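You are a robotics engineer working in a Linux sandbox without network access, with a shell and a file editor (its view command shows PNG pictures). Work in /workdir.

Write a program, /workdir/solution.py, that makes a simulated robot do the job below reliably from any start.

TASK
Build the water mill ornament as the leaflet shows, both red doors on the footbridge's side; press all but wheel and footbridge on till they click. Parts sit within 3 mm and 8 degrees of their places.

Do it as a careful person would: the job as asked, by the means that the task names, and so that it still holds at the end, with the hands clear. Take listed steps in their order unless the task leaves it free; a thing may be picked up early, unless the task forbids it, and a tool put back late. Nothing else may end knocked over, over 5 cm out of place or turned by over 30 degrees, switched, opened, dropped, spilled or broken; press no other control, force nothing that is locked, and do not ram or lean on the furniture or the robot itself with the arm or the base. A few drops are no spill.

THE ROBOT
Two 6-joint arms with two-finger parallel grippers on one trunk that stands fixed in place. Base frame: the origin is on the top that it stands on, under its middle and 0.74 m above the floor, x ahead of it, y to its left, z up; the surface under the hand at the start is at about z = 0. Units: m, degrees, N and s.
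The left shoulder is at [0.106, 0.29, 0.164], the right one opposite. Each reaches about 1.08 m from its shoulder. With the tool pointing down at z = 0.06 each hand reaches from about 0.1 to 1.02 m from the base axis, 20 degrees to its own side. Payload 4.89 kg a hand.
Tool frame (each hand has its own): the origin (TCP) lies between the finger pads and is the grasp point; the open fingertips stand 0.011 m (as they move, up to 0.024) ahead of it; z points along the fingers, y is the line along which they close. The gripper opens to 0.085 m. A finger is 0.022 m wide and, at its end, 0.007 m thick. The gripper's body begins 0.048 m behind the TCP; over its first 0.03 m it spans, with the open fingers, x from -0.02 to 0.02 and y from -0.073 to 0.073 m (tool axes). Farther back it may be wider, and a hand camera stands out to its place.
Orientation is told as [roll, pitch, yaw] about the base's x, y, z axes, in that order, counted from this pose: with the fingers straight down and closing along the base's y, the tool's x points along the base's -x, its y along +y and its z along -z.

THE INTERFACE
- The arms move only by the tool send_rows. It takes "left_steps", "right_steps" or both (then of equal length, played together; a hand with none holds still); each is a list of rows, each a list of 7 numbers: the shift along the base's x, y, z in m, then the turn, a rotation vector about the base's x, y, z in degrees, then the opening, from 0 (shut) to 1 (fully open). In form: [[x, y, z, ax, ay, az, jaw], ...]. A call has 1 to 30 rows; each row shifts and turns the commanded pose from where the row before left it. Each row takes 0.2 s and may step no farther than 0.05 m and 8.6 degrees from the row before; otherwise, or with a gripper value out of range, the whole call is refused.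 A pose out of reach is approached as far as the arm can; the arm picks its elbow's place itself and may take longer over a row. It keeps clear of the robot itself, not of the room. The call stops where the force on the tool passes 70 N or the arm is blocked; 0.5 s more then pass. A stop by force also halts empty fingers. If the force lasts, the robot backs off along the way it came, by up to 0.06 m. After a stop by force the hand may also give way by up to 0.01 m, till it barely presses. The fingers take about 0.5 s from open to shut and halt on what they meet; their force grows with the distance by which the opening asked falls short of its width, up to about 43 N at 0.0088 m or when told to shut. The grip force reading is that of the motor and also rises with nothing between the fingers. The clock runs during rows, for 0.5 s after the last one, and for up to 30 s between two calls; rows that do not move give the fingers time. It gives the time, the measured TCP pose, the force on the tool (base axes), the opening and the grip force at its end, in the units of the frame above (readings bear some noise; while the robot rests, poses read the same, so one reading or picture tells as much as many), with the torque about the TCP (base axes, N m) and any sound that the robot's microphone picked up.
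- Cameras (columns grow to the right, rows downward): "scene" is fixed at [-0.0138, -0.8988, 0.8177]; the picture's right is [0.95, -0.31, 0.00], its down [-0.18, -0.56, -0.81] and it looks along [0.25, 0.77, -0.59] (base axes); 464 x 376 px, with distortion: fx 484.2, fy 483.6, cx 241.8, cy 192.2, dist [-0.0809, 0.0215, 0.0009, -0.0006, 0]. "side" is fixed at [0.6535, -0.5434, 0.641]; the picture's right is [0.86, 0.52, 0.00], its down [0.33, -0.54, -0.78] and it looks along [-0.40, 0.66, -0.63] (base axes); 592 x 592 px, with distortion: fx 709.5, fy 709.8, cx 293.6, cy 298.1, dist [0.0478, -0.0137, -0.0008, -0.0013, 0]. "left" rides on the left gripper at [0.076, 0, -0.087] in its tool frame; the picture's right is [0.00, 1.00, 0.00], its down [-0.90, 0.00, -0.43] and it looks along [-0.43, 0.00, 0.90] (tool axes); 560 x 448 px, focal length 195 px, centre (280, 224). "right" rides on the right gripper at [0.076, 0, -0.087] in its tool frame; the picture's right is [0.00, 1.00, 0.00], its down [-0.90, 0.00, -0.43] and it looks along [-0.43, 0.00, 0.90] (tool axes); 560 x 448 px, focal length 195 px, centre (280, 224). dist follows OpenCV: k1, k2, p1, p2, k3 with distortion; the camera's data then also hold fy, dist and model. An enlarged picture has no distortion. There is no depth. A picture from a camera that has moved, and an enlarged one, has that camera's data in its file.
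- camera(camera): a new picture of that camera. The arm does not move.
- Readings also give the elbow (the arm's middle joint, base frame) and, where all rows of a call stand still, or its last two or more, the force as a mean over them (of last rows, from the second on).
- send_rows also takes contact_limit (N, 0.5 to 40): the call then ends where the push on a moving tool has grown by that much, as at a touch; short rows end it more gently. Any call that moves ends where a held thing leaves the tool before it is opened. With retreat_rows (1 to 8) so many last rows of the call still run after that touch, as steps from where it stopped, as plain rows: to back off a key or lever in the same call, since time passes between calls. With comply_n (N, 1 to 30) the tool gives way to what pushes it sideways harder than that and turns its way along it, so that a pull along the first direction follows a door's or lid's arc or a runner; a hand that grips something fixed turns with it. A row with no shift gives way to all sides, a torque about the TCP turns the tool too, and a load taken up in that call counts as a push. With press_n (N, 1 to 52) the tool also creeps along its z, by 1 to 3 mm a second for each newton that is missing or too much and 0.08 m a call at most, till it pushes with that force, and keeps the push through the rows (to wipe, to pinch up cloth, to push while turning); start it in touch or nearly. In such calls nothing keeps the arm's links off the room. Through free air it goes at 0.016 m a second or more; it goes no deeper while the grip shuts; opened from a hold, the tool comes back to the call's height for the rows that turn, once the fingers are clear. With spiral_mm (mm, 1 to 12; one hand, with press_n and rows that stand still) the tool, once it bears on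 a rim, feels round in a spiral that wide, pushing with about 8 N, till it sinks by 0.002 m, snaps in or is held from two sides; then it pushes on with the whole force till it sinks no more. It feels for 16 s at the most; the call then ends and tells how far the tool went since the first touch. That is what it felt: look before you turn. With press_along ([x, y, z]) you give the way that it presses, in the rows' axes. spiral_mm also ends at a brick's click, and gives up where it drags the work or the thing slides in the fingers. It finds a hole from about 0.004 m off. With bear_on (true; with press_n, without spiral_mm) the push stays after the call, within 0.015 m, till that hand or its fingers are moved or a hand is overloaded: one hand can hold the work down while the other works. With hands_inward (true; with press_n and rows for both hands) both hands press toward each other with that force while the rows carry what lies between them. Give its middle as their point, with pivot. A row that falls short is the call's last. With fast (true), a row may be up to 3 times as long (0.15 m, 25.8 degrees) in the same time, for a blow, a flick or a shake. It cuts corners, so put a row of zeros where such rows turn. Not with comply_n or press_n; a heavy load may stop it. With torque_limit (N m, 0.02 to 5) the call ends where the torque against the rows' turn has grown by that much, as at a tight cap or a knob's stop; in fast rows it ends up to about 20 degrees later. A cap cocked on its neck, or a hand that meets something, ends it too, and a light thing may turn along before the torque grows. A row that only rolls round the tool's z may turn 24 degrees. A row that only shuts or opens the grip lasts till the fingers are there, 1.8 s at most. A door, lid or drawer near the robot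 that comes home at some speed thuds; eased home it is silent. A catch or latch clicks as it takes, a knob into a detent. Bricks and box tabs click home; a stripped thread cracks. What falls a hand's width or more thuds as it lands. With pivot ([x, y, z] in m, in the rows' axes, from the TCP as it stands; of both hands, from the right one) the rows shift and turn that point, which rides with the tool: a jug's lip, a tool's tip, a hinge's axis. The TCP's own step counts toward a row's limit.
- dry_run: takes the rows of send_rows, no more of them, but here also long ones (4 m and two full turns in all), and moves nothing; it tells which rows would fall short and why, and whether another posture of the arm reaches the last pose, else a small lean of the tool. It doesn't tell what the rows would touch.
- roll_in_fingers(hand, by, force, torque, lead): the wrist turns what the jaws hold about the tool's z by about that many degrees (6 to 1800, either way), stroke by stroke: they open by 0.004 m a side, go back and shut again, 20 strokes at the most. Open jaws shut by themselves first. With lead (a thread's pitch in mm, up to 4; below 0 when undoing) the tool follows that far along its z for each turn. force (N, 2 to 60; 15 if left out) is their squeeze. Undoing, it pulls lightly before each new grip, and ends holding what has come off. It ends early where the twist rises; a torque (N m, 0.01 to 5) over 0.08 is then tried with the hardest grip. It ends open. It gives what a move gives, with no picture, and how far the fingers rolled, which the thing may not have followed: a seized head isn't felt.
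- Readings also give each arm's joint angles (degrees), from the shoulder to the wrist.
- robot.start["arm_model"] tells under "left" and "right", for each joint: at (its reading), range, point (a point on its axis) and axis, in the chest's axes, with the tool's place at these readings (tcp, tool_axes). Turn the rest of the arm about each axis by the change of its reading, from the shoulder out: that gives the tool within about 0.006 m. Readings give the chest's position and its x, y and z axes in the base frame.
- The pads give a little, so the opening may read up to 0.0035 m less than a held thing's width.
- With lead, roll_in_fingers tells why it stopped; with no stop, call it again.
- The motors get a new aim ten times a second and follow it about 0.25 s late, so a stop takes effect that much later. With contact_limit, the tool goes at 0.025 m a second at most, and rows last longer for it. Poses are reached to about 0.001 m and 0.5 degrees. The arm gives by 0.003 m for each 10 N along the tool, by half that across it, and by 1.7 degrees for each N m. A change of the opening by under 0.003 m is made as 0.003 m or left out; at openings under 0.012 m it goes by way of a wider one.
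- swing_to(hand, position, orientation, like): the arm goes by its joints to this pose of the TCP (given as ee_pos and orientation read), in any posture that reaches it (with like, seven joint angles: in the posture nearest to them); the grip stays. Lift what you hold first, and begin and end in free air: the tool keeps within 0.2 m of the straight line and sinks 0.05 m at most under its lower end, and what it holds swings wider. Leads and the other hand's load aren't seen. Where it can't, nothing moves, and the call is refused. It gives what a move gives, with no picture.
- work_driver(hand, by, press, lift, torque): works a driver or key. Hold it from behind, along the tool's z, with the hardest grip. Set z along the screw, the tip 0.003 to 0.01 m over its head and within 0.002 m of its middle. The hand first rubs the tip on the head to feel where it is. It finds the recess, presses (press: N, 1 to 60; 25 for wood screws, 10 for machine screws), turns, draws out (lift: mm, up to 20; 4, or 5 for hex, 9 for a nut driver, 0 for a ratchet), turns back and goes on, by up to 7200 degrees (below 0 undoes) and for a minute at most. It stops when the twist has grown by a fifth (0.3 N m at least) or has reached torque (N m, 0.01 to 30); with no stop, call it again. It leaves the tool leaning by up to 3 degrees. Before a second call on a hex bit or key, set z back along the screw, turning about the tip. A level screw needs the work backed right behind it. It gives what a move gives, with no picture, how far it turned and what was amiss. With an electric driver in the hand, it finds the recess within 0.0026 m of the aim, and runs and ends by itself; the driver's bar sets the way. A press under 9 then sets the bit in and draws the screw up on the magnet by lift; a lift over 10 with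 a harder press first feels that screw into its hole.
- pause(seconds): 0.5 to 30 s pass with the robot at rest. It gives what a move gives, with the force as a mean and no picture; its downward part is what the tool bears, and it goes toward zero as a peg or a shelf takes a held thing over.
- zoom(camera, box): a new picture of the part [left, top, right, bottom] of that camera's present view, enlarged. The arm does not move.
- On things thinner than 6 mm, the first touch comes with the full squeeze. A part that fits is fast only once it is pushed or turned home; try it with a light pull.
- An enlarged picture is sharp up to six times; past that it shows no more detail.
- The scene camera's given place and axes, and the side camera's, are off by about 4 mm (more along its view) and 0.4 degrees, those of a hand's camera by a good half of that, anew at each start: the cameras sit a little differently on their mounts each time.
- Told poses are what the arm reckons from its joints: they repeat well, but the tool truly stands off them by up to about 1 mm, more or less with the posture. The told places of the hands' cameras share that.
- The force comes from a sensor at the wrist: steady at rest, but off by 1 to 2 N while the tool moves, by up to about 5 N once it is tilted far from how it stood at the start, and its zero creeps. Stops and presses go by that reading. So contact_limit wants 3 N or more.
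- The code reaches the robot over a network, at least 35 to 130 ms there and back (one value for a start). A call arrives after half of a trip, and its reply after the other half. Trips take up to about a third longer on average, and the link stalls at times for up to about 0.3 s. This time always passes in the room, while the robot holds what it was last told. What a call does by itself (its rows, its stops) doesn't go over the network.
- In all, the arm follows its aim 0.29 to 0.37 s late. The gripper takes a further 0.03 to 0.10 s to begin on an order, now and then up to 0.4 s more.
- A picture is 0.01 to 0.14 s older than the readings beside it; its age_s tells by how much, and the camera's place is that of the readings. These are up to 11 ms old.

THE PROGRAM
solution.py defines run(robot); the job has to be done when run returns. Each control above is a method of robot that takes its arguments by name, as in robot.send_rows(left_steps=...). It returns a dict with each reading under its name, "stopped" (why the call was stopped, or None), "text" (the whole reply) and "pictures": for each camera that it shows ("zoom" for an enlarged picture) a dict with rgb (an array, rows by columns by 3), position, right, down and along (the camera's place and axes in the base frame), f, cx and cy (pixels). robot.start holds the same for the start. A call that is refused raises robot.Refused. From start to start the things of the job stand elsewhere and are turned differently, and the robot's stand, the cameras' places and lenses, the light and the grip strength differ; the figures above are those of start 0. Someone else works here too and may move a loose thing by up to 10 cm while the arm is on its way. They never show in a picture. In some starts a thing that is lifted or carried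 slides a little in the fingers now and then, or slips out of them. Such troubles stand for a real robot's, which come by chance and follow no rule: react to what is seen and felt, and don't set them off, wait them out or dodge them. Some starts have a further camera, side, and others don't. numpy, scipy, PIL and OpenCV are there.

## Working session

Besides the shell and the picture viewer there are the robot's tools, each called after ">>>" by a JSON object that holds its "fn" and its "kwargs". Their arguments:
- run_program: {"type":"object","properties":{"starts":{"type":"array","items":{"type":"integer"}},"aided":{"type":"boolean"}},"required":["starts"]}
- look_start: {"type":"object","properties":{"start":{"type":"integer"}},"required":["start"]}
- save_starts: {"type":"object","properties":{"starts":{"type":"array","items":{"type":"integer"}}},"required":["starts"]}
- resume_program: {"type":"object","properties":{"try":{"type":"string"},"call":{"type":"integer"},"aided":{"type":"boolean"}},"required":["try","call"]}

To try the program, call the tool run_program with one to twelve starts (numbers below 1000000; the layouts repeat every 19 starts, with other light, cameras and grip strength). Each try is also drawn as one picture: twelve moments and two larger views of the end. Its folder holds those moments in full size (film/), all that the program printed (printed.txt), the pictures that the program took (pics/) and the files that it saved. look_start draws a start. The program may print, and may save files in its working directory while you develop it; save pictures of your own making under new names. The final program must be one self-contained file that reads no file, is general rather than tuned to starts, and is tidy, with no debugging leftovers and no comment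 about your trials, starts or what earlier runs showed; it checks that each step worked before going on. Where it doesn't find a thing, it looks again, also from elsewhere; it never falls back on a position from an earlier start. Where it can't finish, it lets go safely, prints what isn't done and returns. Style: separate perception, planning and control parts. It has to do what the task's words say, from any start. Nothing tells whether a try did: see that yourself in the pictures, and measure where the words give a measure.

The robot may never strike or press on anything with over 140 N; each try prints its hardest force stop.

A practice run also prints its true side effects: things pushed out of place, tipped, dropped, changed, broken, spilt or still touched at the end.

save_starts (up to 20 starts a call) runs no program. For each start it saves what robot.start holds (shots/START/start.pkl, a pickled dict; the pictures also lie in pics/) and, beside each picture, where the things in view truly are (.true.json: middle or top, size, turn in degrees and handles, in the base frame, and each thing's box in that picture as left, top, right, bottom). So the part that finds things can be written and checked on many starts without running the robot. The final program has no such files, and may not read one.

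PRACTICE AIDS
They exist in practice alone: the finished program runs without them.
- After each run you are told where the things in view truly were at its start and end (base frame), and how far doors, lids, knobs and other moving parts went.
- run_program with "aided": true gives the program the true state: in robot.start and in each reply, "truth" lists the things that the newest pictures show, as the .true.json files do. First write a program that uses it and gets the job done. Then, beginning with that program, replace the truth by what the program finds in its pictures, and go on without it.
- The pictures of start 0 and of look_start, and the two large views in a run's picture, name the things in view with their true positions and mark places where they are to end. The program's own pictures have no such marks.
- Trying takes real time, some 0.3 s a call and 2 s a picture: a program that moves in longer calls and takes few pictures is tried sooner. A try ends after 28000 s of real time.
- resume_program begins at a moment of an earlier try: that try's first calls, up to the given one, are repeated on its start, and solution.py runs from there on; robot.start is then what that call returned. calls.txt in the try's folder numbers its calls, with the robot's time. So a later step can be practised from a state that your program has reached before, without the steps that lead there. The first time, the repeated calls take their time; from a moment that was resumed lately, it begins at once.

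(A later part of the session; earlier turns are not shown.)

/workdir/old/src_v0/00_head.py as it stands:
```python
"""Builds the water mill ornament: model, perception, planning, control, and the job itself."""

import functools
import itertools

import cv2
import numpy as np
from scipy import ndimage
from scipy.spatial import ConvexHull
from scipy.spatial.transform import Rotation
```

```bash
cd /workdir; cat dev/g10.py; cat dev/g7.py; cat dev/off.py; cat dev/log.py; cat dev/mk.sh; cat dev/sub.py
```

```text
from g7 import *
def views_of(name,runs='017_*'):
    out=[]
    for f in sorted(glob.glob('/workdir/runs/%s/r*.pkl'%runs)):
        if 'identify' in f or 'pinpoint' in f:
            d=pickle.load(open(f,'rb'))
            if d['args'][1][0][1]!=name: continue
            k,a,r,t=rec(f.split('/')[-2],os.path.basename(f)[1:4])
            if k=='identify' and r[1]: out+=[(v,r[0]) for v in a[1]]
            if k=='pinpoint' and r: out.append((a[2],r))
    return out
def tune(make,p,data,steps=(0.4,0.2,0.1)):
    def score(p):
        sh=make(**p); return np.mean([refine_pose(sh,P,[v],freedom((0.5,0.5,0.01),0.5,v.camera.R),(0.4,0.2,0.15))[1] for v,P in data])
    best=score(p); print('start',best,len(data))
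    for s in steps:
        for k in p:
            for d in (s,-s):
                while True:
                    q=dict(p); q[k]=round(p[k]+d,2); x=score(q)
                    if x>best+0.001: p,best=q,x
                    else: break
    print(best,p)
def pot(r=6.9,R=7.5,z1=18,z2=19,h=22,rh=5,g=9,rb=6.3):
    return Shape([lathe([(rb,0),(r,.6),(r,z1)],'orange'),lathe([(r,z1),(R,z2),(R,h)],'orange')],socket_lines(r,g)+outline(ring(rh,h),EZ),spacing=1.2)
def bridge(L=32,W=13,d=4.6,w=10.6,z1=15.2,z2=18.6,p=2,hr=3.5,X=30):
    solids=[box((-L,L),(-W,W),(0,d),'ochre')]
    for ys in ((-W,-w),(w,W)):
        solids.append(box((-L,L),ys,(z1,z2),'ochre')); solids+=[box((x-p,x+p),ys,(d,z1),'ochre') for x in np.linspace(-X,X,5)]
    return Shape(solids,[l for x in (-24,24) for l in outline(ring(hr,d,(x,0),16),EZ)])
if __name__=='__main__':
    import inspect
    f,name={'pot':(pot,'chimney pot'),'bridge':(bridge,'footbridge')}[sys.argv[1]]
    tune(f,{k:v.default for k,v in inspect.signature(f).parameters.items()},views_of(name))
from off import *
import time
np.set_printoptions(precision=1)
TN={'base':'ornament rock base','stone storey':'stone mill storey','timbered storey':'timbered mill storey','roof':'mill roof','wheel':'mill wheel','air stone':'air stone','green plant':'green plastic plant','red plant':'red plastic plant','wheel rest':'wooden wheel rest'}
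def terr(part,P,t):
    t=[x for x in t or [] if x['name']==TN.get(part.name,part.name)]
    return '' if not t or P is None else '%s t%s'%((P(part.shape.middle)-t[0]['centre'])*1000,t[0]['tilt'])
def dd(A,B): return 'None' if A is None or B is None else '%s %s'%((B.p-A.p)*1000,Rotation.from_matrix(B.R@A.R.T).as_rotvec(degrees=True))
if __name__=='__main__':
  kind=sys.argv[1]; only=sys.argv[2]
  for run in sys.argv[3:]:
    for f in sorted(glob.glob('/workdir/runs/%s/r*_%s.pkl'%(run,kind))):
        run_=f.split('/')[-2]; n=os.path.basename(f)[1:4]; name,a,r,t=rec(run_,n); t0=time.time()
        if kind=='mount_from_base':
            m,P,flat=mount_from_base(*a); print(run_,n,dd(a[2],m),'old',dd(a[2],r[0]),ps(P)); continue
        part=a[0]
        if only!='all' and only not in part.name: continue
        if kind=='identify':
            P,sure=identify(*a); print(run_,n,part.name,len(a[1]),sure,terr(part,P,t),'| old',r[1],terr(part,r[0],t),'up %.2f'%(P.R[2,2] if P else 0),'%.1fs'%(time.time()-t0))
        if kind=='pinpoint':
            P=pinpoint(*a); print(run_,n,part.name,terr(part,P,t),'| old',terr(part,r,t))
        if kind=='place_in_hand':
            H=place_in_hand(*a); T=a[3].tool
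            e=terr(part,T@H,t); big=e and np.abs(np.array(e[1:e.index(']')].split(),float)).max()>1.4
            if H is not a[2] or big: print(run_,n,part.name,dd(T@a[2],T@H),e,'| taken',terr(part,T@a[2],t))
import sys,glob,json,os
src=''.join(open(f).read()+'\n\n' for f in sorted(glob.glob('/workdir/src/[0-8]*.py')))
exec(compile(src,'src','exec'))
np.set_printoptions(suppress=True,linewidth=170,precision=4)
from tile import tile
def draw(view,items,scale=1,color=(255,0,255)):
    im=cv2.resize(view.rgb[:,:,::-1].copy(),None,fx=scale,fy=scale,interpolation=cv2.INTER_CUBIC)
    for shape,pose in items:
        p=Probes(shape,pose,view,0.001)
        if not len(p.index): continue
        o,m=p.nearest(np.zeros(len(p.index)),0.0002)
        for u,mm in zip(p.at,m): cv2.circle(im,tuple(int(round(x*16)) for x in (u+.5)*scale-.5),12,(0,255,0) if mm>.3 else color,-1,cv2.LINE_AA,4)
    return im
import pickle
def load(f):
    d=pickle.load(open(glob.glob(f)[0],'rb')); T=Pose(*d['tool']); return View(d,T,T.inverse()@Pose(*d['cam']),d.get('tint',(0,0)))
def ps(P): return '[%s] rpy %s'%(' '.join('%.2f'%x for x in P.p*1000),' '.join('%.2f'%x for x in Rotation.from_matrix(P.R).as_euler('xyz',degrees=True)))
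def PP(p,rpy): return Pose(np.array(p)*MM,Rotation.from_euler('xyz',rpy,degrees=True).as_matrix())
def unroll(v,P,r,L,name):
    # picture resampled on the plane through the axis that faces the camera, and on the near mantle line
    e=P.inverse()(v.camera.p); u=unit(e*[1,1,0]); w=np.cross(EZ,u)
    z=np.arange(-3,L+3,0.04); s=np.arange(-r-2,r+2,0.04)
    Z,S=np.meshgrid(z,s); H=np.sqrt(np.maximum(r*r-S*S,0))
    pts=P((Z[...,None]*EZ+S[...,None]*w+H[...,None]*u)*MM)
    im=sample(v.rgb,v.pixels(pts))[:,:,::-1].copy(); im=np.clip(im*1.5,0,255).astype(np.uint8)
    for k in range(-2,int(L)+3):
        x=int((k+3)/0.04); cv2.line(im,(x,0),(x,14 if k%5 else 30),(0,255,255),1)
        cv2.line(im,(x,im.shape[0]//2-4),(x,im.shape[0]//2+4),(0,255,255),1)
    for k in (-r,r): y=int((k+r+2)/0.04); cv2.line(im,(0,y),(60,y),(0,255,255),1); cv2.line(im,(im.shape[1]-60,y),(im.shape[1],y),(0,255,255),1)
    return im
PARTS={p.name:p for p in [BASE,WHEEL_REST]+STEPS}
def unpack(x):
    k,d=x
    if k=='View':
        pic=dict(d,rgb=cv2.imdecode(d['jpg'],1)[:,:,::-1].copy())
        return View(pic,unpack(d['tool']),unpack(d['mount']),d['tint'],[(PARTS[n].shape if n in PARTS else gripper_shape(85 if n is None else n),unpack(P)) for n,P in d['screens']])
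    if k=='Pose': return Pose(*d)
    if k=='Grip': return Grip(d[0],unpack(d[1]),unpack(d[2]),d[3],d[4])
    if k=='Part': return PARTS[d]
    if k=='Scene':
        sc=Scene(); sc.board=unpack(d['board']); sc.leaflet=unpack(d['leaflet']); sc.clutter=[(Shape([Solid(c/MM)],spacing=6.0),Pose()) for c in d['clutter']]
        sc.poses=Whereabouts({PARTS[n]:unpack(P) for n,P in d['poses'].items()}); sc.built=[PARTS[n] for n in d['built']]; sc.clicked={PARTS[n] for n in d['clicked']}; return sc
    if k=='list': return [unpack(y) for y in d]
    return d
def rec(run,n):
    f=glob.glob('/workdir/runs/%s/r%03d_*.pkl'%(run,int(n)))[0]; d=pickle.load(open(f,'rb')); a=unpack(d['args'])
    if d['name']=='place_in_hand' and len(a)==3: a.insert(1,Grip(0,None,None,{'air':14,'whe':19,'sto':50,'tim':50,'roo':52,'chi':14.6,'foo':26,'gre':19,'red':19}[a[0].name[:3]],5))
    return d['name'],a,unpack(d['result']),d['truth']
import pickle, time, traceback
np.set_printoptions(suppress=True,linewidth=200,precision=2)
_LOG=open('log.txt','w'); _RIG=[None]; _N=[0]; _CALLS=[0]
_TN={'base':'ornament rock base','stone storey':'stone mill storey','timbered storey':'timbered mill storey','roof':'mill roof','wheel':'mill wheel','air stone':'air stone','green plant':'green plastic plant','red plant':'red plastic plant','wheel rest':'wooden wheel rest'}
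def _log(*a):
    print('%d/%.0f'%(_CALLS[0],_RIG[0].readings['t']) if _RIG[0] else '',*a,file=_LOG,flush=True)
def _ps(P): return 'None' if P is None else '[%s|%s]'%(' '.join('%.1f'%x for x in P.p*1000),' '.join('%.1f'%x for x in Rotation.from_matrix(P.R).as_euler('xyz',degrees=True)))
def _d(A,B):
    if A is None or B is None: return 'None'
    return 'd[%s|%s]'%(' '.join('%.1f'%x for x in (B.p-A.p)*1000),' '.join('%.1f'%x for x in Rotation.from_matrix(B.R@A.R.T).as_rotvec(degrees=True)))
def _truth(part,P):
    t=[x for x in _RIG[0].readings.get('truth',[]) if x['name']==_TN.get(part.name,part.name)]
    if not t: return ''
    if P is None: return 'T%s'%t[0]['centre']
    return 'T-err%s tilt%s yaw%s'%(np.round((P(part.shape.middle)-t[0]['centre'])*1000,1),t[0]['tilt'],t[0]['yaw'])
def _shape_name(s):
    for p in [BASE,WHEEL_REST]+STEPS:
        if p.shape is s: return p.name
    for k in range(87):
        if k in _OPEN and gripper_shape(k) is s: return k
_OPEN=set()
def _pack(x):
    if isinstance(x,View): return ('View',dict(jpg=cv2.imencode('.jpg',x.rgb[:,:,::-1],[cv2.IMWRITE_JPEG_QUALITY,97,cv2.IMWRITE_JPEG_SAMPLING_FACTOR,cv2.IMWRITE_JPEG_SAMPLING_FACTOR_444])[1],f=x.f,cx=x.centre[0]+.5,cy=x.centre[1]+.5,tool=_pack(x.tool),mount=_pack(x.tool.inverse()@x.camera),tint=x.tint,screens=[(_shape_name(s),_pack(P)) for s,P in x.screens]))
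    if isinstance(x,Pose): return ('Pose',(x.p,x.R))
    if isinstance(x,Grip): return ('Grip',(x.cost,_pack(x.start),_pack(x.tool),x.width,x.gap))
    if isinstance(x,Part): return ('Part',x.name)
    if isinstance(x,Scene): return ('Scene',dict(board=_pack(x.board),leaflet=_pack(x.leaflet),clutter=[s.corners for s,_ in x.clutter],poses={p.name:_pack(P) for p,P in x.poses.items()},built=[p.name for p in x.built],clicked=[p.name for p in x.clicked]))
    if isinstance(x,(list,tuple)): return ('list',[_pack(y) for y in x])
    return ('raw',x)
def _record(name,tell):
    f=globals()[name]
    def g(*a):
        _N[0]+=1; n=_N[0]; args=_pack(a); t0=time.process_time(); before=[copy.copy(x.poses) for x in a if isinstance(x,Scene)]; r=None
        try:
            r=f(*a); _log('#%d'%n,name,tell(r,*a,*before),'%.1fs'%(time.process_time()-t0)); return r
        finally: pickle.dump(dict(name=name,args=args,result=_pack(r),truth=_RIG[0].readings.get('truth')),open('r%03d_%s.pkl'%(n,name),'wb'))
    globals()[name]=g
def _tell_revise(r,sc,v,parts,before):
    return ' '.join('%s:%s%s %s'%(p.name,'moved ' if p in before else '',_ps(sc.poses.get(p)),_truth(p,sc.poses.get(p))) for p in parts if (p not in sc.poses or p not in before or (before[p] is not sc.poses[p] and p not in sc.built)))
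def _q(part,P,views): return '' if P is None else 'sh%.2f ag%.2f'%(refine_pose(part.shape,P,views,freedom(.05,.05),(0.15,))[1],agreement(part.shape,P,views))
_record('revise',_tell_revise)
_record('mount_from_base',lambda r,sc,vs,m,b:'%s %s %s'%(_d(m,r[0]),_ps(r[1]),r[2]))
_record('identify',lambda r,p,vs,sc,b:'%s n%d %s sure=%s %s %s %s'%(p.name,len(vs),_ps(r[0]),r[1],_d(b[p],r[0]),_q(p,r[0],vs),_truth(p,r[0])))
_record('pinpoint',lambda r,p,P,v:'%s %s %s %s'%(p.name,_d(P,r),_q(p,r,[v]),_truth(p,r)))
_record('place_in_hand',lambda r,p,g,H,v:'%s %s %s %s'%(p.name,_d(v.tool@H,v.tool@r),_q(p,v.tool@r,[v]),_truth(p,v.tool@r)))
def _wrap(cls,name,before=None,after=None):
    f=getattr(cls,name)
    def g(self,*a,**k):
        if before: before(self,*a,**k)
        t0=time.process_time(); r=f(self,*a,**k); self._dt=time.process_time()-t0
        if after: after(self,r,*a,**k)
        return r
    setattr(cls,name,g)
def _called(self,r,control,**k):
    _RIG[0]=self; _CALLS[0]+=1
    for h in HANDS: _OPEN.add(round(self.readings[h+'_opening']/MM))
    extra=[l for l in r['text'].split('\n') if l.startswith(('heard','the right tool','the left tool')) or 'short' in l or (l.startswith('stopped') and 'as much as was asked' not in l)]
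    if extra: _log('   !',extra)
_wrap(Rig,'call',after=_called)
_F=lambda a:np.array(a.rig.readings[a.hand+'_contact_force'])
_wrap(Arm,'feel_to',after=lambda s,r,goal,**k:(r or np.linalg.norm(s.pose.p-goal.p)>0.0007 or k) and _log('   feel',r,'off',(s.pose.p-goal.p)*1000,'F',_F(s),k.get('step','')))
_wrap(Arm,'trim',after=lambda s,r,goal:_log('   trim',_d(goal,s.pose)))
_wrap(Arm,'press',before=lambda s,*a,**k:(setattr(s,'_p0',s.pose),setattr(s,'_c0',_CALLS[0])),after=lambda s,r,f,e,**k:s._c0!=_CALLS[0] and _log('   press',f,k or '','n%d'%(_CALLS[0]-s._c0-1),_d(s._p0,s.pose),'F',_F(s)))
_wrap(Arm,'set_opening',after=lambda s,r,o:o==0 and _log('   shut',s.rig.readings[s.hand+'_opening'],s.rig.readings[s.hand+'_finger_force'],'F',_F(s)))
_lean=lambda T:angle_between(T.R[:,2],-EZ)
_wrap(Hands,'carry_out',before=lambda s,m:_log('MOVE',m.part.name,m.hand,'cost %.1f lean %.0f/%.0f w%.0f gap%.1f'%(m.cost,_lean(m.grip.start@m.grip.tool),_lean(m.goal@m.grip.tool),m.grip.width,m.grip.gap),'tip',m.grip.tool.backed(-fingertip(m.grip.width*MM)).p*1000,'to',_ps(m.goal)))
_wrap(Hands,'press_home',before=lambda s,p:_log('PRESS',p.name,'misfit',np.multiply(s.scene.misfit(p),(1000,1))))
_wrap(Scene,'is_seated',after=lambda s,r,p:s.misfit(p)[0]<0.02 and _log('   seated',r,_d(s.seat(p),s.poses[p])))
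for _n in ('next_move','base_move','way_down'): _wrap(Planner,_n,after=lambda s,r,*a:s._dt>3 and _log('   plan %.1fs'%s._dt))
def _sb(self,*a):
    Exception.__init__(self,*a); _log('SETBACK',*a,'@',' < '.join(f.name for f in traceback.extract_stack()[-2:-7:-1]))
Setback.__init__=_sb
_run=run
def run(robot):
    try: _run(robot)
    finally: _log('END cpu %.0f'%time.process_time())
#!/bin/bash
cd /workdir; python3 - "$@" <<'P'
import glob,sys
parts=[open(f).read().rstrip('\n') for f in sorted(glob.glob('src/[0-9]*.py'))+sys.argv[1:]]
open('solution.py','w').write(parts[0]+'\n\n'+'\n\n\n'.join(parts[1:])+'\n')
P
python3 -c "import solution"
import glob
def sub(f,a,b):
    f=glob.glob('/workdir/src/%s*'%f)[0] if not f.startswith('/') else f
    s=open(f).read(); assert s.count(a)==1,(f,s.count(a),a); open(f,'w').write(s.replace(a,b))
def between(f,a,z,b):
    f=glob.glob('/workdir/src/%s*'%f)[0] if not f.startswith('/') else f
    s=open(f).read(); assert s.count(a)==1,(f,s.count(a),a); i=s.index(a); j=s.index(z,i) if z else len(s); open(f,'w').write(s[:i]+b+s[j:])
```

```bash
cd /workdir; cat src/00_head.py src/10_geometry.py src/25_gripper.py src/30_fit.py
```

```text
"""Builds the water mill ornament: model, perception, planning, control, and the job itself."""

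import collections
import copy
import dataclasses
import functools
import itertools

import cv2
import numpy as np
from scipy import ndimage
from scipy.linalg import block_diag
from scipy.spatial import ConvexHull
from scipy.spatial.transform import Rotation


class Setback(Exception):
    """A step did not go as planned."""

# ---------------------------------------------------------------------------
# Geometry
# ---------------------------------------------------------------------------

MM = 0.001
EX, EY, EZ = np.eye(3)
SWATCHES = 1200

Edges = collections.namedtuple("Edges", "points tangents normal_a normal_b soft weights")
Swatches = collections.namedtuple("Swatches", "points normals paints area")


def first(items):
    return items[0]


def unit(v):
    return np.asarray(v, float) / max(np.linalg.norm(v), 1e-12)


def turn(axis, degrees):
    return Rotation.from_rotvec(unit(axis) * np.radians(degrees)).as_matrix()


def angle_between(a, b):
    return float(np.degrees(np.arccos(np.clip(unit(a) @ unit(b), -1.0, 1.0))))


def heading(v):
    return float(np.degrees(np.arctan2(v[1], v[0])))


def swing(a, b):
    """The smallest rotation that takes direction a to direction b."""
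    axis = np.cross(a, b)
    return turn(axis if axis.any() else np.cross(a, np.roll(a, 1)), angle_between(a, b))


class Pose:
    """A rigid placement: x -> R x + p."""

    def __init__(self, p=(0.0, 0.0, 0.0), R=None):
        self.p = np.array(p, float)
        self.R = np.eye(3) if R is None else np.array(R, float)

    def __matmul__(self, other):
        return Pose(self.R @ other.p + self.p, self.R @ other.R)

    def __call__(self, points):
        return np.asarray(points, float) @ self.R.T + self.p

    def inverse(self):
        return Pose(-self.R.T @ self.p, self.R.T)

    def shifted(self, by):
        return Pose(self.p + by, self.R)

    def backed(self, distance):
        """The same pose, drawn back along its own z."""
        return self.shifted(-distance * self.R[:, 2])

    def turned(self, R, about):
        return Pose(R @ (self.p - about) + about, R @ self.R)

    def gap(self, other):
        """Distance and angle (degrees) to another pose."""
        angle = Rotation.from_matrix(self.R.T @ other.R).magnitude()
        return float(np.linalg.norm(self.p - other.p)), float(np.degrees(angle))


class Solid:
    """A convex body. `paint` names its colour; a `curved` one shows its facets only in outline."""

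    def __init__(self, corners_mm, paint=None, curved=False, drawn=True):
        self.corners = np.array(corners_mm, float) * MM
        self.paint, self.drawn = paint, drawn
        hull = ConvexHull(self.corners)
        self.triangles, self.normals = self.corners[hull.simplices], hull.equations[:, :3]
        face = (np.abs(hull.equations[:, None] - hull.equations[None]).max(2) < 1e-6).argmax(1)
        self.planes = hull.equations[np.unique(face)]
        self.edges = []
        for a, neighbours in enumerate(hull.neighbors):
            for b in neighbours:
                if a < b and face[a] != face[b]:
                    ends = self.corners[np.intersect1d(hull.simplices[a], hull.simplices[b])]
                    soft = curved and self.normals[a] @ self.normals[b] > 0.92
                    self.edges.append((*ends, self.normals[a], self.normals[b], soft))


def box(x, y, z, paint=None, **options):
    return Solid(list(itertools.product(x, y, z)), paint, **options)


def ring(radius, z, centre=(0.0, 0.0), sides=24):
    a = np.arange(sides) * 2 * np.pi / sides
    radius = radius * 2 / (1 + np.cos(np.pi / sides))
    return np.c_[centre[0] + radius * np.cos(a), centre[1] + radius * np.sin(a), np.full(sides, z)]


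def lathe(profile, paint=None, centre=(0.0, 0.0), sides=24, axes=(0, 1, 2), drawn=True):
    """A turned body from (radius, height) pairs; `axes` lays it along another axis."""
    corners = np.vstack([ring(r, z, centre, sides) for r, z in profile])
    return Solid(corners[:, list(axes)], paint, curved=True, drawn=drawn)


def outline(corners_mm, normal=None):
    """A closed line on a surface; without a normal it runs round the z axis."""
    corners = np.array(corners_mm, float) * MM
    lines = []
    for a, b in zip(corners, np.roll(corners, -1, 0)):
        facing = unit((a + b) * [1, 1, 0] if normal is None else normal)
        lines.append((a, b, facing, facing, False))
    return lines


def points_along(a, b, spacing):
    count = max(1, round(np.linalg.norm(b - a) / spacing))
    return a + (b - a) * (np.arange(count)[:, None] + 0.5) / count


class Shape:
    """Solids and painted lines, with sample points on their edges and faces."""

    def __init__(self, solids, lines=(), spacing=2.0):
        self.solids, self.lines, self.spacing = list(solids), list(lines), spacing * MM
        self.corners = np.vstack([s.corners for s in self.solids])
        self.low, self.high = self.corners.min(0), self.corners.max(0)
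        self.middle, self.radius = (self.low + self.high) / 2, np.linalg.norm(self.high - self.low) / 2
        self.planes = np.vstack([s.planes for s in self.solids])
        self.paints = sorted({s.paint for s in self.solids if s.paint})
        self.firsts = np.cumsum([0] + [len(s.planes) for s in self.solids[:-1]])

    def edges(self):
        """Samples along everything that can show as an edge in a picture."""
        rows = []
        for a, b, na, nb, soft in [e for s in self.solids if s.drawn for e in s.edges] + self.lines:
            points = points_along(a, b, self.spacing)
            weight = min(1.0, 2 * np.linalg.norm(b - a) / len(points) / self.spacing)
            rows += [(point, unit(b - a), na, nb, soft, weight) for point in points]
        return Edges(*map(np.array, zip(*rows)))

    def swatches(self):
        """Samples spread evenly over the faces, each standing for the same area."""
        triangles = np.vstack([s.triangles for s in self.solids])
        normals = np.vstack([s.normals for s in self.solids])
        paints = np.array([s.paint for s in self.solids for _ in s.normals])
        sides = triangles[:, 1:] - triangles[:, :1]
        areas = np.cumsum(np.linalg.norm(np.cross(sides[:, 0], sides[:, 1]), axis=1) / 2)
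        steps = np.arange(SWATCHES) + 0.5
        index = np.searchsorted(areas, steps / SWATCHES * areas[-1])
        shares = steps[:, None] * [0.7548777, 0.5698403] % 1
        shares = np.where(shares.sum(1, keepdims=True) > 1, 1 - shares, shares)
        points = triangles[index, 0] + (shares[..., None] * sides[index]).sum(1)
        return Swatches(points, normals[index], paints[index], areas[-1] / SWATCHES)

    def skin(self):
        """Samples that stand for the body when its distance to another is measured."""
        samples = [points_along(a, b, 1.5 * self.spacing) for s in self.solids for a, b, *_ in s.edges]
        samples = np.vstack(samples + [self.corners])
        return samples[np.unique(np.rint(samples / (0.6 * self.spacing)), axis=0, return_index=True)[1]]

    def distances(self, points):
        """How far each point (in the shape's frame) is from it, at least; negative inside."""
        return np.maximum.reduceat(points @ self.planes[:, :3].T + self.planes[:, 3], self.firsts, axis=1).min(1)

    def distance(self, points, limit):
        """The least distance of any of the points, if it is under the limit."""
        near = ((points > self.low - limit) & (points < self.high + limit)).all(1)
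        return float(self.distances(points[near]).min(initial=limit))

    def hides(self, points, eye):
        """Which points are hidden from the eye by this shape (all in its own frame)."""
        hidden, sight = np.zeros(len(points), bool), eye - points
        centre = eye - self.middle
        near = centre @ centre - (sight @ centre) ** 2 / (sight ** 2).sum(1) < self.radius ** 2
        height = points[near] @ self.planes[:, :3].T + self.planes[:, 3] + 0.1 * MM
        rate = sight[near] @ self.planes[:, :3].T
        crossing = -height / np.where(np.abs(rate) < 1e-12, 1e-12, rate)
        enters = np.maximum.reduceat(np.where(rate < 0, crossing, 0.0), self.firsts, axis=1)
        leaves = np.minimum.reduceat(np.where(rate >= 0, crossing, 1.0), self.firsts, axis=1)
        hidden[near] = (np.maximum(enters, 0.0) < np.minimum(leaves, 1.0)).any(1)
        return hidden

    def edges_seen_from(self, eye):
        """Indices of the edge samples that an eye (in the shape's frame) can see."""
        sight = eye - self.edges.points
        sight /= np.linalg.norm(sight, axis=1)[:, None]
        a, b = (sight * self.edges.normal_a).sum(1), (sight * self.edges.normal_b).sum(1)
        shown = np.flatnonzero(np.where(self.edges.soft, a * b < 0, np.maximum(a, b) > 0.12))
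        return shown[~self.hides(self.edges.points[shown], eye)]


def separation(shape, pose, bodies, limit):
    """How far a shape stays from (shape, pose) bodies, up to the limit."""
    least = limit
    for other, other_pose in bodies:
        into = other_pose.inverse() @ pose
        if np.linalg.norm(into(shape.middle) - other.middle) < shape.radius + other.radius + limit:
            least = min(least, other.distance(into(shape.skin), limit), shape.distance(into.inverse()(other.skin), limit))
    return least


def clearance(shape, pose, bodies, limit):
    """The same, with the table top among the bodies."""
    return min(pose(shape.corners)[:, 2].min(), separation(shape, pose, bodies, limit))
def fingertip(opening):
    """How far the fingertips stand ahead of the TCP."""
    return float(np.sqrt(0.0571 ** 2 - (opening / 2 - 0.005) ** 2) - 0.0325)


@functools.lru_cache(maxsize=None)
def gripper_solids(opening_mm):
    """Pads, finger backs, linkage, body and the box on it, in the tool's frame."""
    half, tip = opening_mm / 2, fingertip(opening_mm * MM) / MM
    knee_y, knee_z = np.interp(half, (0, 25, 42.7), (63, 68, 69)), np.interp(half, (0, 25, 42.7), (-66, -77, -88))
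    solids = []
    for s in (-1, 1):
        pad = [(half, tip), (half + 7.4, tip), (half, tip - 37.5), (half + 7.4, tip - 37.5)]
        back = [(half + 7, tip - 7), (half + 13.2, tip - 10), (half + 7, tip - 40), (half + 14.5, tip - 40)]
        outer = [(half + 10, tip - 38), (half + 30, tip - 45), (half + 34, tip - 52), (knee_y, knee_z),
                 (knee_y - 4, knee_z - 5), (30, -95)]
        inner = [(half, tip - 40), (half + 12, tip - 38), (half + 14, tip - 46), (7, -84), (20, -84)]
        for profile, width in ((pad, 11), (back, 8), (outer, 14), (inner, 18)):
            solids.append(Solid([(x, s * y, z) for x in (-width, width) for y, z in profile]))
    palm = [(x, s * y, z) for x in (-19, 19) for s in (-1, 1) for y, z in ((17, -45), (41, -79), (38, -100))]
    return solids + [Solid(palm), lathe([(38, -96), (42, -200)], sides=12), box((-53, -36), (-18, 18), (-118, -82))]


@functools.lru_cache(maxsize=None)
def gripper_shape(opening_mm):
    """What the hand's camera can see of the hand."""
    return Shape(gripper_solids(opening_mm))


@functools.lru_cache(maxsize=None)
def hand_shape(opening_mm):
    """The whole hand, with its camera."""
    camera = [box((62, 97), (-12, 12), (-113, -79)), box((36, 62), (-12, 12), (-125, -96))]
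    return Shape(gripper_solids(opening_mm) + camera, spacing=3.0)
# ---------------------------------------------------------------------------
# Perception: pictures and the fitting of shapes to their edges
# ---------------------------------------------------------------------------

# Hues are (log red/green, log blue/green) less those of the board: a range and its width.
PAINTS = {
    "board": ((0.0, 0.0), (0.0, 0.0), 0.035), "table": ((0.27, -0.32), (0.35, -0.41), 0.04),
    "paper": ((0.17, -0.16), (0.22, -0.23), 0.04), "rock": ((0.20, -0.21), (0.225, -0.25), 0.03),
    "water": ((-0.16, 0.09), (-0.28, 0.13), 0.035), "grey": ((0.11, -0.09), (0.19, -0.16), 0.03),
    "cream": ((0.18, -0.21), (0.24, -0.29), 0.03), "red": ((0.72, -0.22), (1.2, -0.42), 0.09),
    "crimson": ((0.6, -0.07), (1.3, -0.25), 0.08), "brown": ((0.40, -0.22), (0.64, -0.46), 0.06),
    "wood": ((0.39, -0.32), (0.46, -0.46), 0.035), "ochre": ((0.38, -0.46), (0.47, -0.72), 0.04),
    "orange": ((0.58, -0.5), (0.74, -0.84), 0.06), "blue": ((-0.27, 0.2), (-0.48, 0.31), 0.045),
    "green": ((-0.15, -0.4), (-0.45, -1.1), 0.14), "door": ((0.55, -0.11), (1.1, -0.3), 0.1),
}


def slopes_of(rgb):
    """Brightness gradients of the three channels, in units of the picture's grain."""
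    tone = cv2.GaussianBlur(np.sqrt(rgb.astype(np.float32) + 4.0), (0, 0), 0.9)
    across, down = cv2.Scharr(tone, cv2.CV_32F, 1, 0), cv2.Scharr(tone, cv2.CV_32F, 0, 1)
    grain = max(float(np.median(np.sqrt((across ** 2 + down ** 2).sum(2)))), 0.4)
    return across / grain, down / grain


def hues_of(rgb):
    tone = np.log(cv2.GaussianBlur(rgb.astype(np.float32), (0, 0), 1.0) + 6.0)
    return tone[..., ::2] - tone[..., 1:2]


class View:
    """One picture with the pose of its camera and the bodies that may stand in the way."""

    def __init__(self, picture, tool, mount, tint, screens=()):
        self.rgb = np.asarray(picture["rgb"])
        self.f, self.centre = picture["f"], np.array([picture["cx"], picture["cy"]]) - 0.5
        self.tool, self.camera = tool, tool @ mount
        self.tint, self.screens = tint, list(screens)
        self.slopes, self.hues, self.likenesses = slopes_of(self.rgb), hues_of(self.rgb), {}

    def among(self, bodies):
        """The same view with further bodies in the way."""
        view = copy.copy(self)
        view.screens = self.screens + list(bodies)
        return view

    def pixels(self, points):
        local = self.camera.inverse()(points)
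        return local[..., :2] / np.maximum(local[..., 2:], 1e-3) * self.f + self.centre

    def at_height(self, pixels, z):
        """The points at that height which show at these pixels."""
        flat = (np.asarray(pixels) - self.centre) / self.f
        rays = np.concatenate([flat, np.ones_like(flat[..., :1])], -1) @ self.camera.R.T
        return self.camera.p + rays * (z - self.camera.p[2]) / np.minimum(rays[..., 2:], -0.05)

    def inside(self, pixels, margin=0):
        rows, columns = self.rgb.shape[:2]
        return ((pixels >= margin) & (pixels <= [columns - 1 - margin, rows - 1 - margin])).all(-1)

    def shows(self, points, margin=0):
        shown = self.inside(self.pixels(points), margin)
        shown[shown] = in_sight(points[shown], self.camera.p, self.screens)
        return shown

    def likeness(self, paint):
        """How much each pixel looks like that paint, from 0 to 1."""
        if paint not in self.likenesses:
            start, end, width = map(np.float32, PAINTS[paint])
            offset, span = self.hues - np.float32(self.tint) - start, end - start
            offset -= np.clip(offset @ span / max(span @ span, 1e-9), 0, 1)[..., None] * span
            self.likenesses[paint] = 1 / (1 + ((offset ** 2).sum(2) / (1.5 * width) ** 2) ** 2)
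        return self.likenesses[paint]


def in_sight(points, eye, screens):
    free = np.ones(len(points), bool)
    for shape, pose in screens:
        back = pose.inverse()
        free[free] = ~shape.hides(back(points[free]), back(eye))
    return free


def sample(image, pixels):
    pixels = np.asarray(pixels, np.float32)
    return cv2.remap(image, pixels[..., 0], pixels[..., 1], cv2.INTER_LINEAR, borderMode=cv2.BORDER_REPLICATE)


class Probes:
    """Short scans across the edges that a shape at a pose should show in one view."""

    def __init__(self, shape, pose, view, reach, skip=1):
        index = shape.edges_seen_from(pose.inverse()(view.camera.p))[::skip]
        points = pose(shape.edges.points[index])
        keep = view.shows(points, margin=4)
        self.index, self.points = index[keep], points[keep]
        self.weights = shape.edges.weights[self.index]
        self.at = view.pixels(self.points)
        along = view.pixels(self.points + 0.1 * MM * shape.edges.tangents[self.index] @ pose.R.T) - self.at
        along /= np.maximum(np.linalg.norm(along, axis=1), 1e-9)[:, None]
        self.normal = np.c_[-along[:, 1], along[:, 0]]
        local = view.camera.inverse()(self.points)
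        slant = -(self.normal * local[:, :2]).sum(1) / local[:, 2]
        self.pull = np.c_[self.normal, slant] @ view.camera.R.T
        self.scale = view.f / local[:, 2]
        self.view = view
        if len(self.index):
            self._scan(reach, along)

    def _scan(self, reach, along):
        half = int(np.clip(np.ceil(reach * np.median(self.scale)), 3, 110))
        steps = np.arange(-half, half + 1)
        grid = self.at[:, None] + steps[None, :, None] * self.normal[:, None]
        across, down = (sample(g, grid) for g in self.view.slopes)
        crossing = across * self.normal[:, None, :1] + down * self.normal[:, None, 1:]
        running = across * along[:, None, :1] + down * along[:, None, 1:]
        slope = np.linalg.norm(crossing, axis=2)
        before, here, after = slope[:, :-2], slope[:, 1:-1], slope[:, 2:]
        clear = np.maximum(here - 1.5 * np.linalg.norm(running, axis=2)[:, 1:-1] - 1.0, 0.0)
        self.strength = np.where((here > before) & (here >= after), clear / (clear + 3.0), 0.0)
        fine = 0.5 * (before - after) / np.minimum(before - 2 * here + after, -1e-6)
        self.offsets = (steps[1:-1] + np.clip(fine, -0.5, 0.5)) / self.scale[:, None]

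    def nearest(self, shift, width):
        """Offset and merit of the best picture edge near each probe, once it is moved by `shift`."""
        width = np.maximum(width, 0.6 / self.scale)[:, None]
        merit = self.strength * np.exp(-0.5 * ((self.offsets - shift[:, None]) / width) ** 2)
        best = merit.argmax(1)[:, None]
        return np.take_along_axis(self.offsets, best, 1)[:, 0], np.take_along_axis(merit, best, 1)[:, 0]

    def scores(self, shifts, width):
        """Summed merit for many trial shifts (trials by probes) at once."""
        spread = max(width * float(np.median(self.scale)), 0.8)
        bell = -0.5 * (np.arange(-int(3 * spread), int(3 * spread) + 1)[None] / spread) ** 2
        table = np.exp(ndimage.grey_dilation(np.log(self.strength + 1e-4), structure=bell, mode="constant", cval=-9))
        table = np.pad(table - 0.5 * table.mean(1, keepdims=True), ((0, 0), (1, 1)))
        column = np.rint(shifts * self.scale).astype(int) + table.shape[1] // 2
        return table[np.arange(len(table)), np.clip(column, 0, table.shape[1] - 1)] @ self.weights

    def rates(self, pivot):
        """How each probe's edge moves with a shift of the shape and a turn about the pivot."""
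        return np.c_[self.pull, np.cross(self.points - pivot, self.pull)]


def paint_match(shape, pose, view, shifts=np.zeros((1, 3)), skip=1):
    """For each paint of a shape (rows) and each shift: the area that shows in that paint less the area
    that should and does not. Also the area that should."""
    swatches, eye = shape.swatches, pose.inverse()(view.camera.p)
    sight = eye - swatches.points
    areas = (sight * swatches.normals).sum(1) / np.linalg.norm(sight, axis=1) * swatches.area * skip
    index = np.flatnonzero(areas > 0)[::skip]
    index = index[~shape.hides(swatches.points[index], eye)]
    index = index[view.shows(pose(swatches.points[index]))]
    slides = view.pixels(pose(shape.middle) + shifts) - view.pixels(pose(shape.middle))
    evidence, area = np.zeros((len(shape.paints), len(shifts))), np.zeros(len(shape.paints))
    for row, paint in enumerate(shape.paints):
        own = index[swatches.paints[index] == paint]
        if len(own):
            pixels = view.pixels(pose(swatches.points[own]))[None] + slides[:, None]
            evidence[row], area[row] = (2 * sample(view.likeness(paint), pixels) - 1) @ areas[own], areas[own].sum()
    return evidence, area


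def paint_tally(shape, pose, views):
    """Evidence and area of each paint, summed over the views."""
    matches = [paint_match(shape, pose, view) for view in views]
    return sum(evidence[:, 0] for evidence, _ in matches), sum(area for _, area in matches)


def agreement(shape, pose, views):
    """From 1 where the shape shows wholly in its own paints to -1 where it does not at all."""
    evidence, area = paint_tally(shape, pose, views)
    return evidence.sum() / (area.sum() + 20 * MM ** 2)


def moved(pose, twist, pivot):
    return pose.turned(Rotation.from_rotvec(twist[3:]).as_matrix(), pivot).shifted(twist[:3])


def freedom(shift_mm, turn_degrees, axes=np.eye(3)):
    """How far a pose may be off, along and about the given axes, as a matrix of twists."""
    spread = np.zeros((6, 6))
    spread[:3, :3] = axes * np.multiply(shift_mm, MM)
    spread[3:, 3:] = axes * np.radians(turn_degrees)
    return spread


def search_pose(shape, pose, views, spread):
    """Coarse alignment by trying many poses within the spread."""
    rng = np.random.default_rng(0)
    for shrink in (1.0, 0.4):
        pivot = pose(shape.middle)
        reach = shrink * (np.linalg.norm(spread[:3], 2) + 0.6 * shape.radius * np.linalg.norm(spread[3:], 2))
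        probes = [p for p in (Probes(shape, pose, v, 2.5 * reach, skip=2) for v in views) if len(p.index)]
        if not probes:
            return pose
        rates = [p.rates(pivot) @ spread * shrink for p in probes]
        leaders = np.zeros((1, 6))
        for scatter in (1.0, 0.4, 0.2, 0.1):
            trials = np.vstack([leaders, leaders[rng.integers(len(leaders), size=1200)]
                                + scatter * rng.standard_normal((1200, 6))])
            score = sum(p.scores(trials @ r.T, 0.25 * scatter * reach) for p, r in zip(probes, rates))
            leaders = trials[np.argsort(-score)[:12]]
        pose = moved(pose, spread @ leaders[0] * shrink, pivot)
    return pose


def refine_pose(shape, pose, views, spread, widths=(0.6, 0.35, 0.2, 0.15)):
    """Least-squares alignment to the nearest edges. Returns the pose and the share of edges found."""
    total, share = np.zeros(6), 0.0
    for width in np.multiply(widths, MM):
        pivot = pose(shape.middle)
        probes = [p for p in (Probes(shape, pose, v, 4 * width) for v in views) if len(p.index)]
        if sum(len(p.index) for p in probes) < 12:
            return pose, 0.0
        rates = [p.rates(pivot) @ spread for p in probes]
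        weights = np.concatenate([p.weights for p in probes])
        all_rates, step = np.vstack(rates), np.zeros(6)
        for _ in range(4):
            found = [p.nearest(r @ step, width) for p, r in zip(probes, rates)]
            offsets, merit = (np.concatenate(column) for column in zip(*found))
            trust = weights * merit / (0.3 * MM) ** 2
            step = np.linalg.solve(all_rates.T @ (all_rates * trust[:, None]) + np.eye(6),
                                   all_rates.T @ (trust * offsets) - total)
        total += step
        pose = moved(pose, spread @ step, pivot)
        share = float(weights @ merit / (weights.sum() + 8))
    return pose, share


def pull_of(shape, pose, view, found, share):
    """What the pose found in one view asks of another pose: the probes, their weights and their weighted offsets."""
    probes = Probes(shape, found, view, 1 * MM)
    root = np.sqrt(probes.weights / max(probes.weights.sum(), 1.0) * share * 8) / (0.1 * MM)
    return probes, root[:, None], ((probes.points - pose(shape.edges.points[probes.index])) * probes.pull).sum(1) * root


def best_step(rows, offsets, spread):
    rows = np.vstack(rows) @ spread
    return spread @ np.linalg.solve(rows.T @ rows + np.eye(len(spread)), rows.T @ np.concatenate(offsets))


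def fit_pose(shape, pose, views, spread):
    """The best pose within the spread and the share of edges found. Each of several views may be a little off."""
    pose = search_pose(shape, pose, views, spread)
    if len(views) == 1:
        return refine_pose(shape, pose, views, spread)
    for align, leeway in ((fit_pose, 1.3), (refine_pose, 0.5)):
        seen = [align(shape, pose, [view], freedom((leeway, leeway, 0.01), leeway, view.camera.R)) for view in views]
        pulls, pivot = [pull_of(shape, pose, view, *fit) for view, fit in zip(views, seen)], pose(shape.middle)
        rows = [0.3 * probes.rates(pivot) * root for probes, root, _ in pulls]
        pose = moved(pose, best_step(rows, [0.3 * offsets for _, _, offsets in pulls], spread), pivot)
    return pose, float(np.mean([share for _, share in seen]))


def fit_mount(shape, pose, views, mount, spread):
    """The camera's place on the hand and the shape's pose that make all the views agree."""
    pulls = [pull_of(shape, pose, view, *fit_pose(shape, pose, [view], freedom(3.5, 1.0))) for view in views]
    pivot = pose(shape.middle)
    rows = [np.c_[probes.rates(pivot), -probes.rates(view.camera.p) @ np.kron(np.eye(2), view.tool.R)] * root
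            for view, (probes, root, _) in zip(views, pulls)]
    step = best_step(rows, [offsets for _, _, offsets in pulls], block_diag(spread, freedom(2.0, 0.4)))
    return moved(mount, step[6:], mount.p), moved(pose, step[:6], pivot)
```

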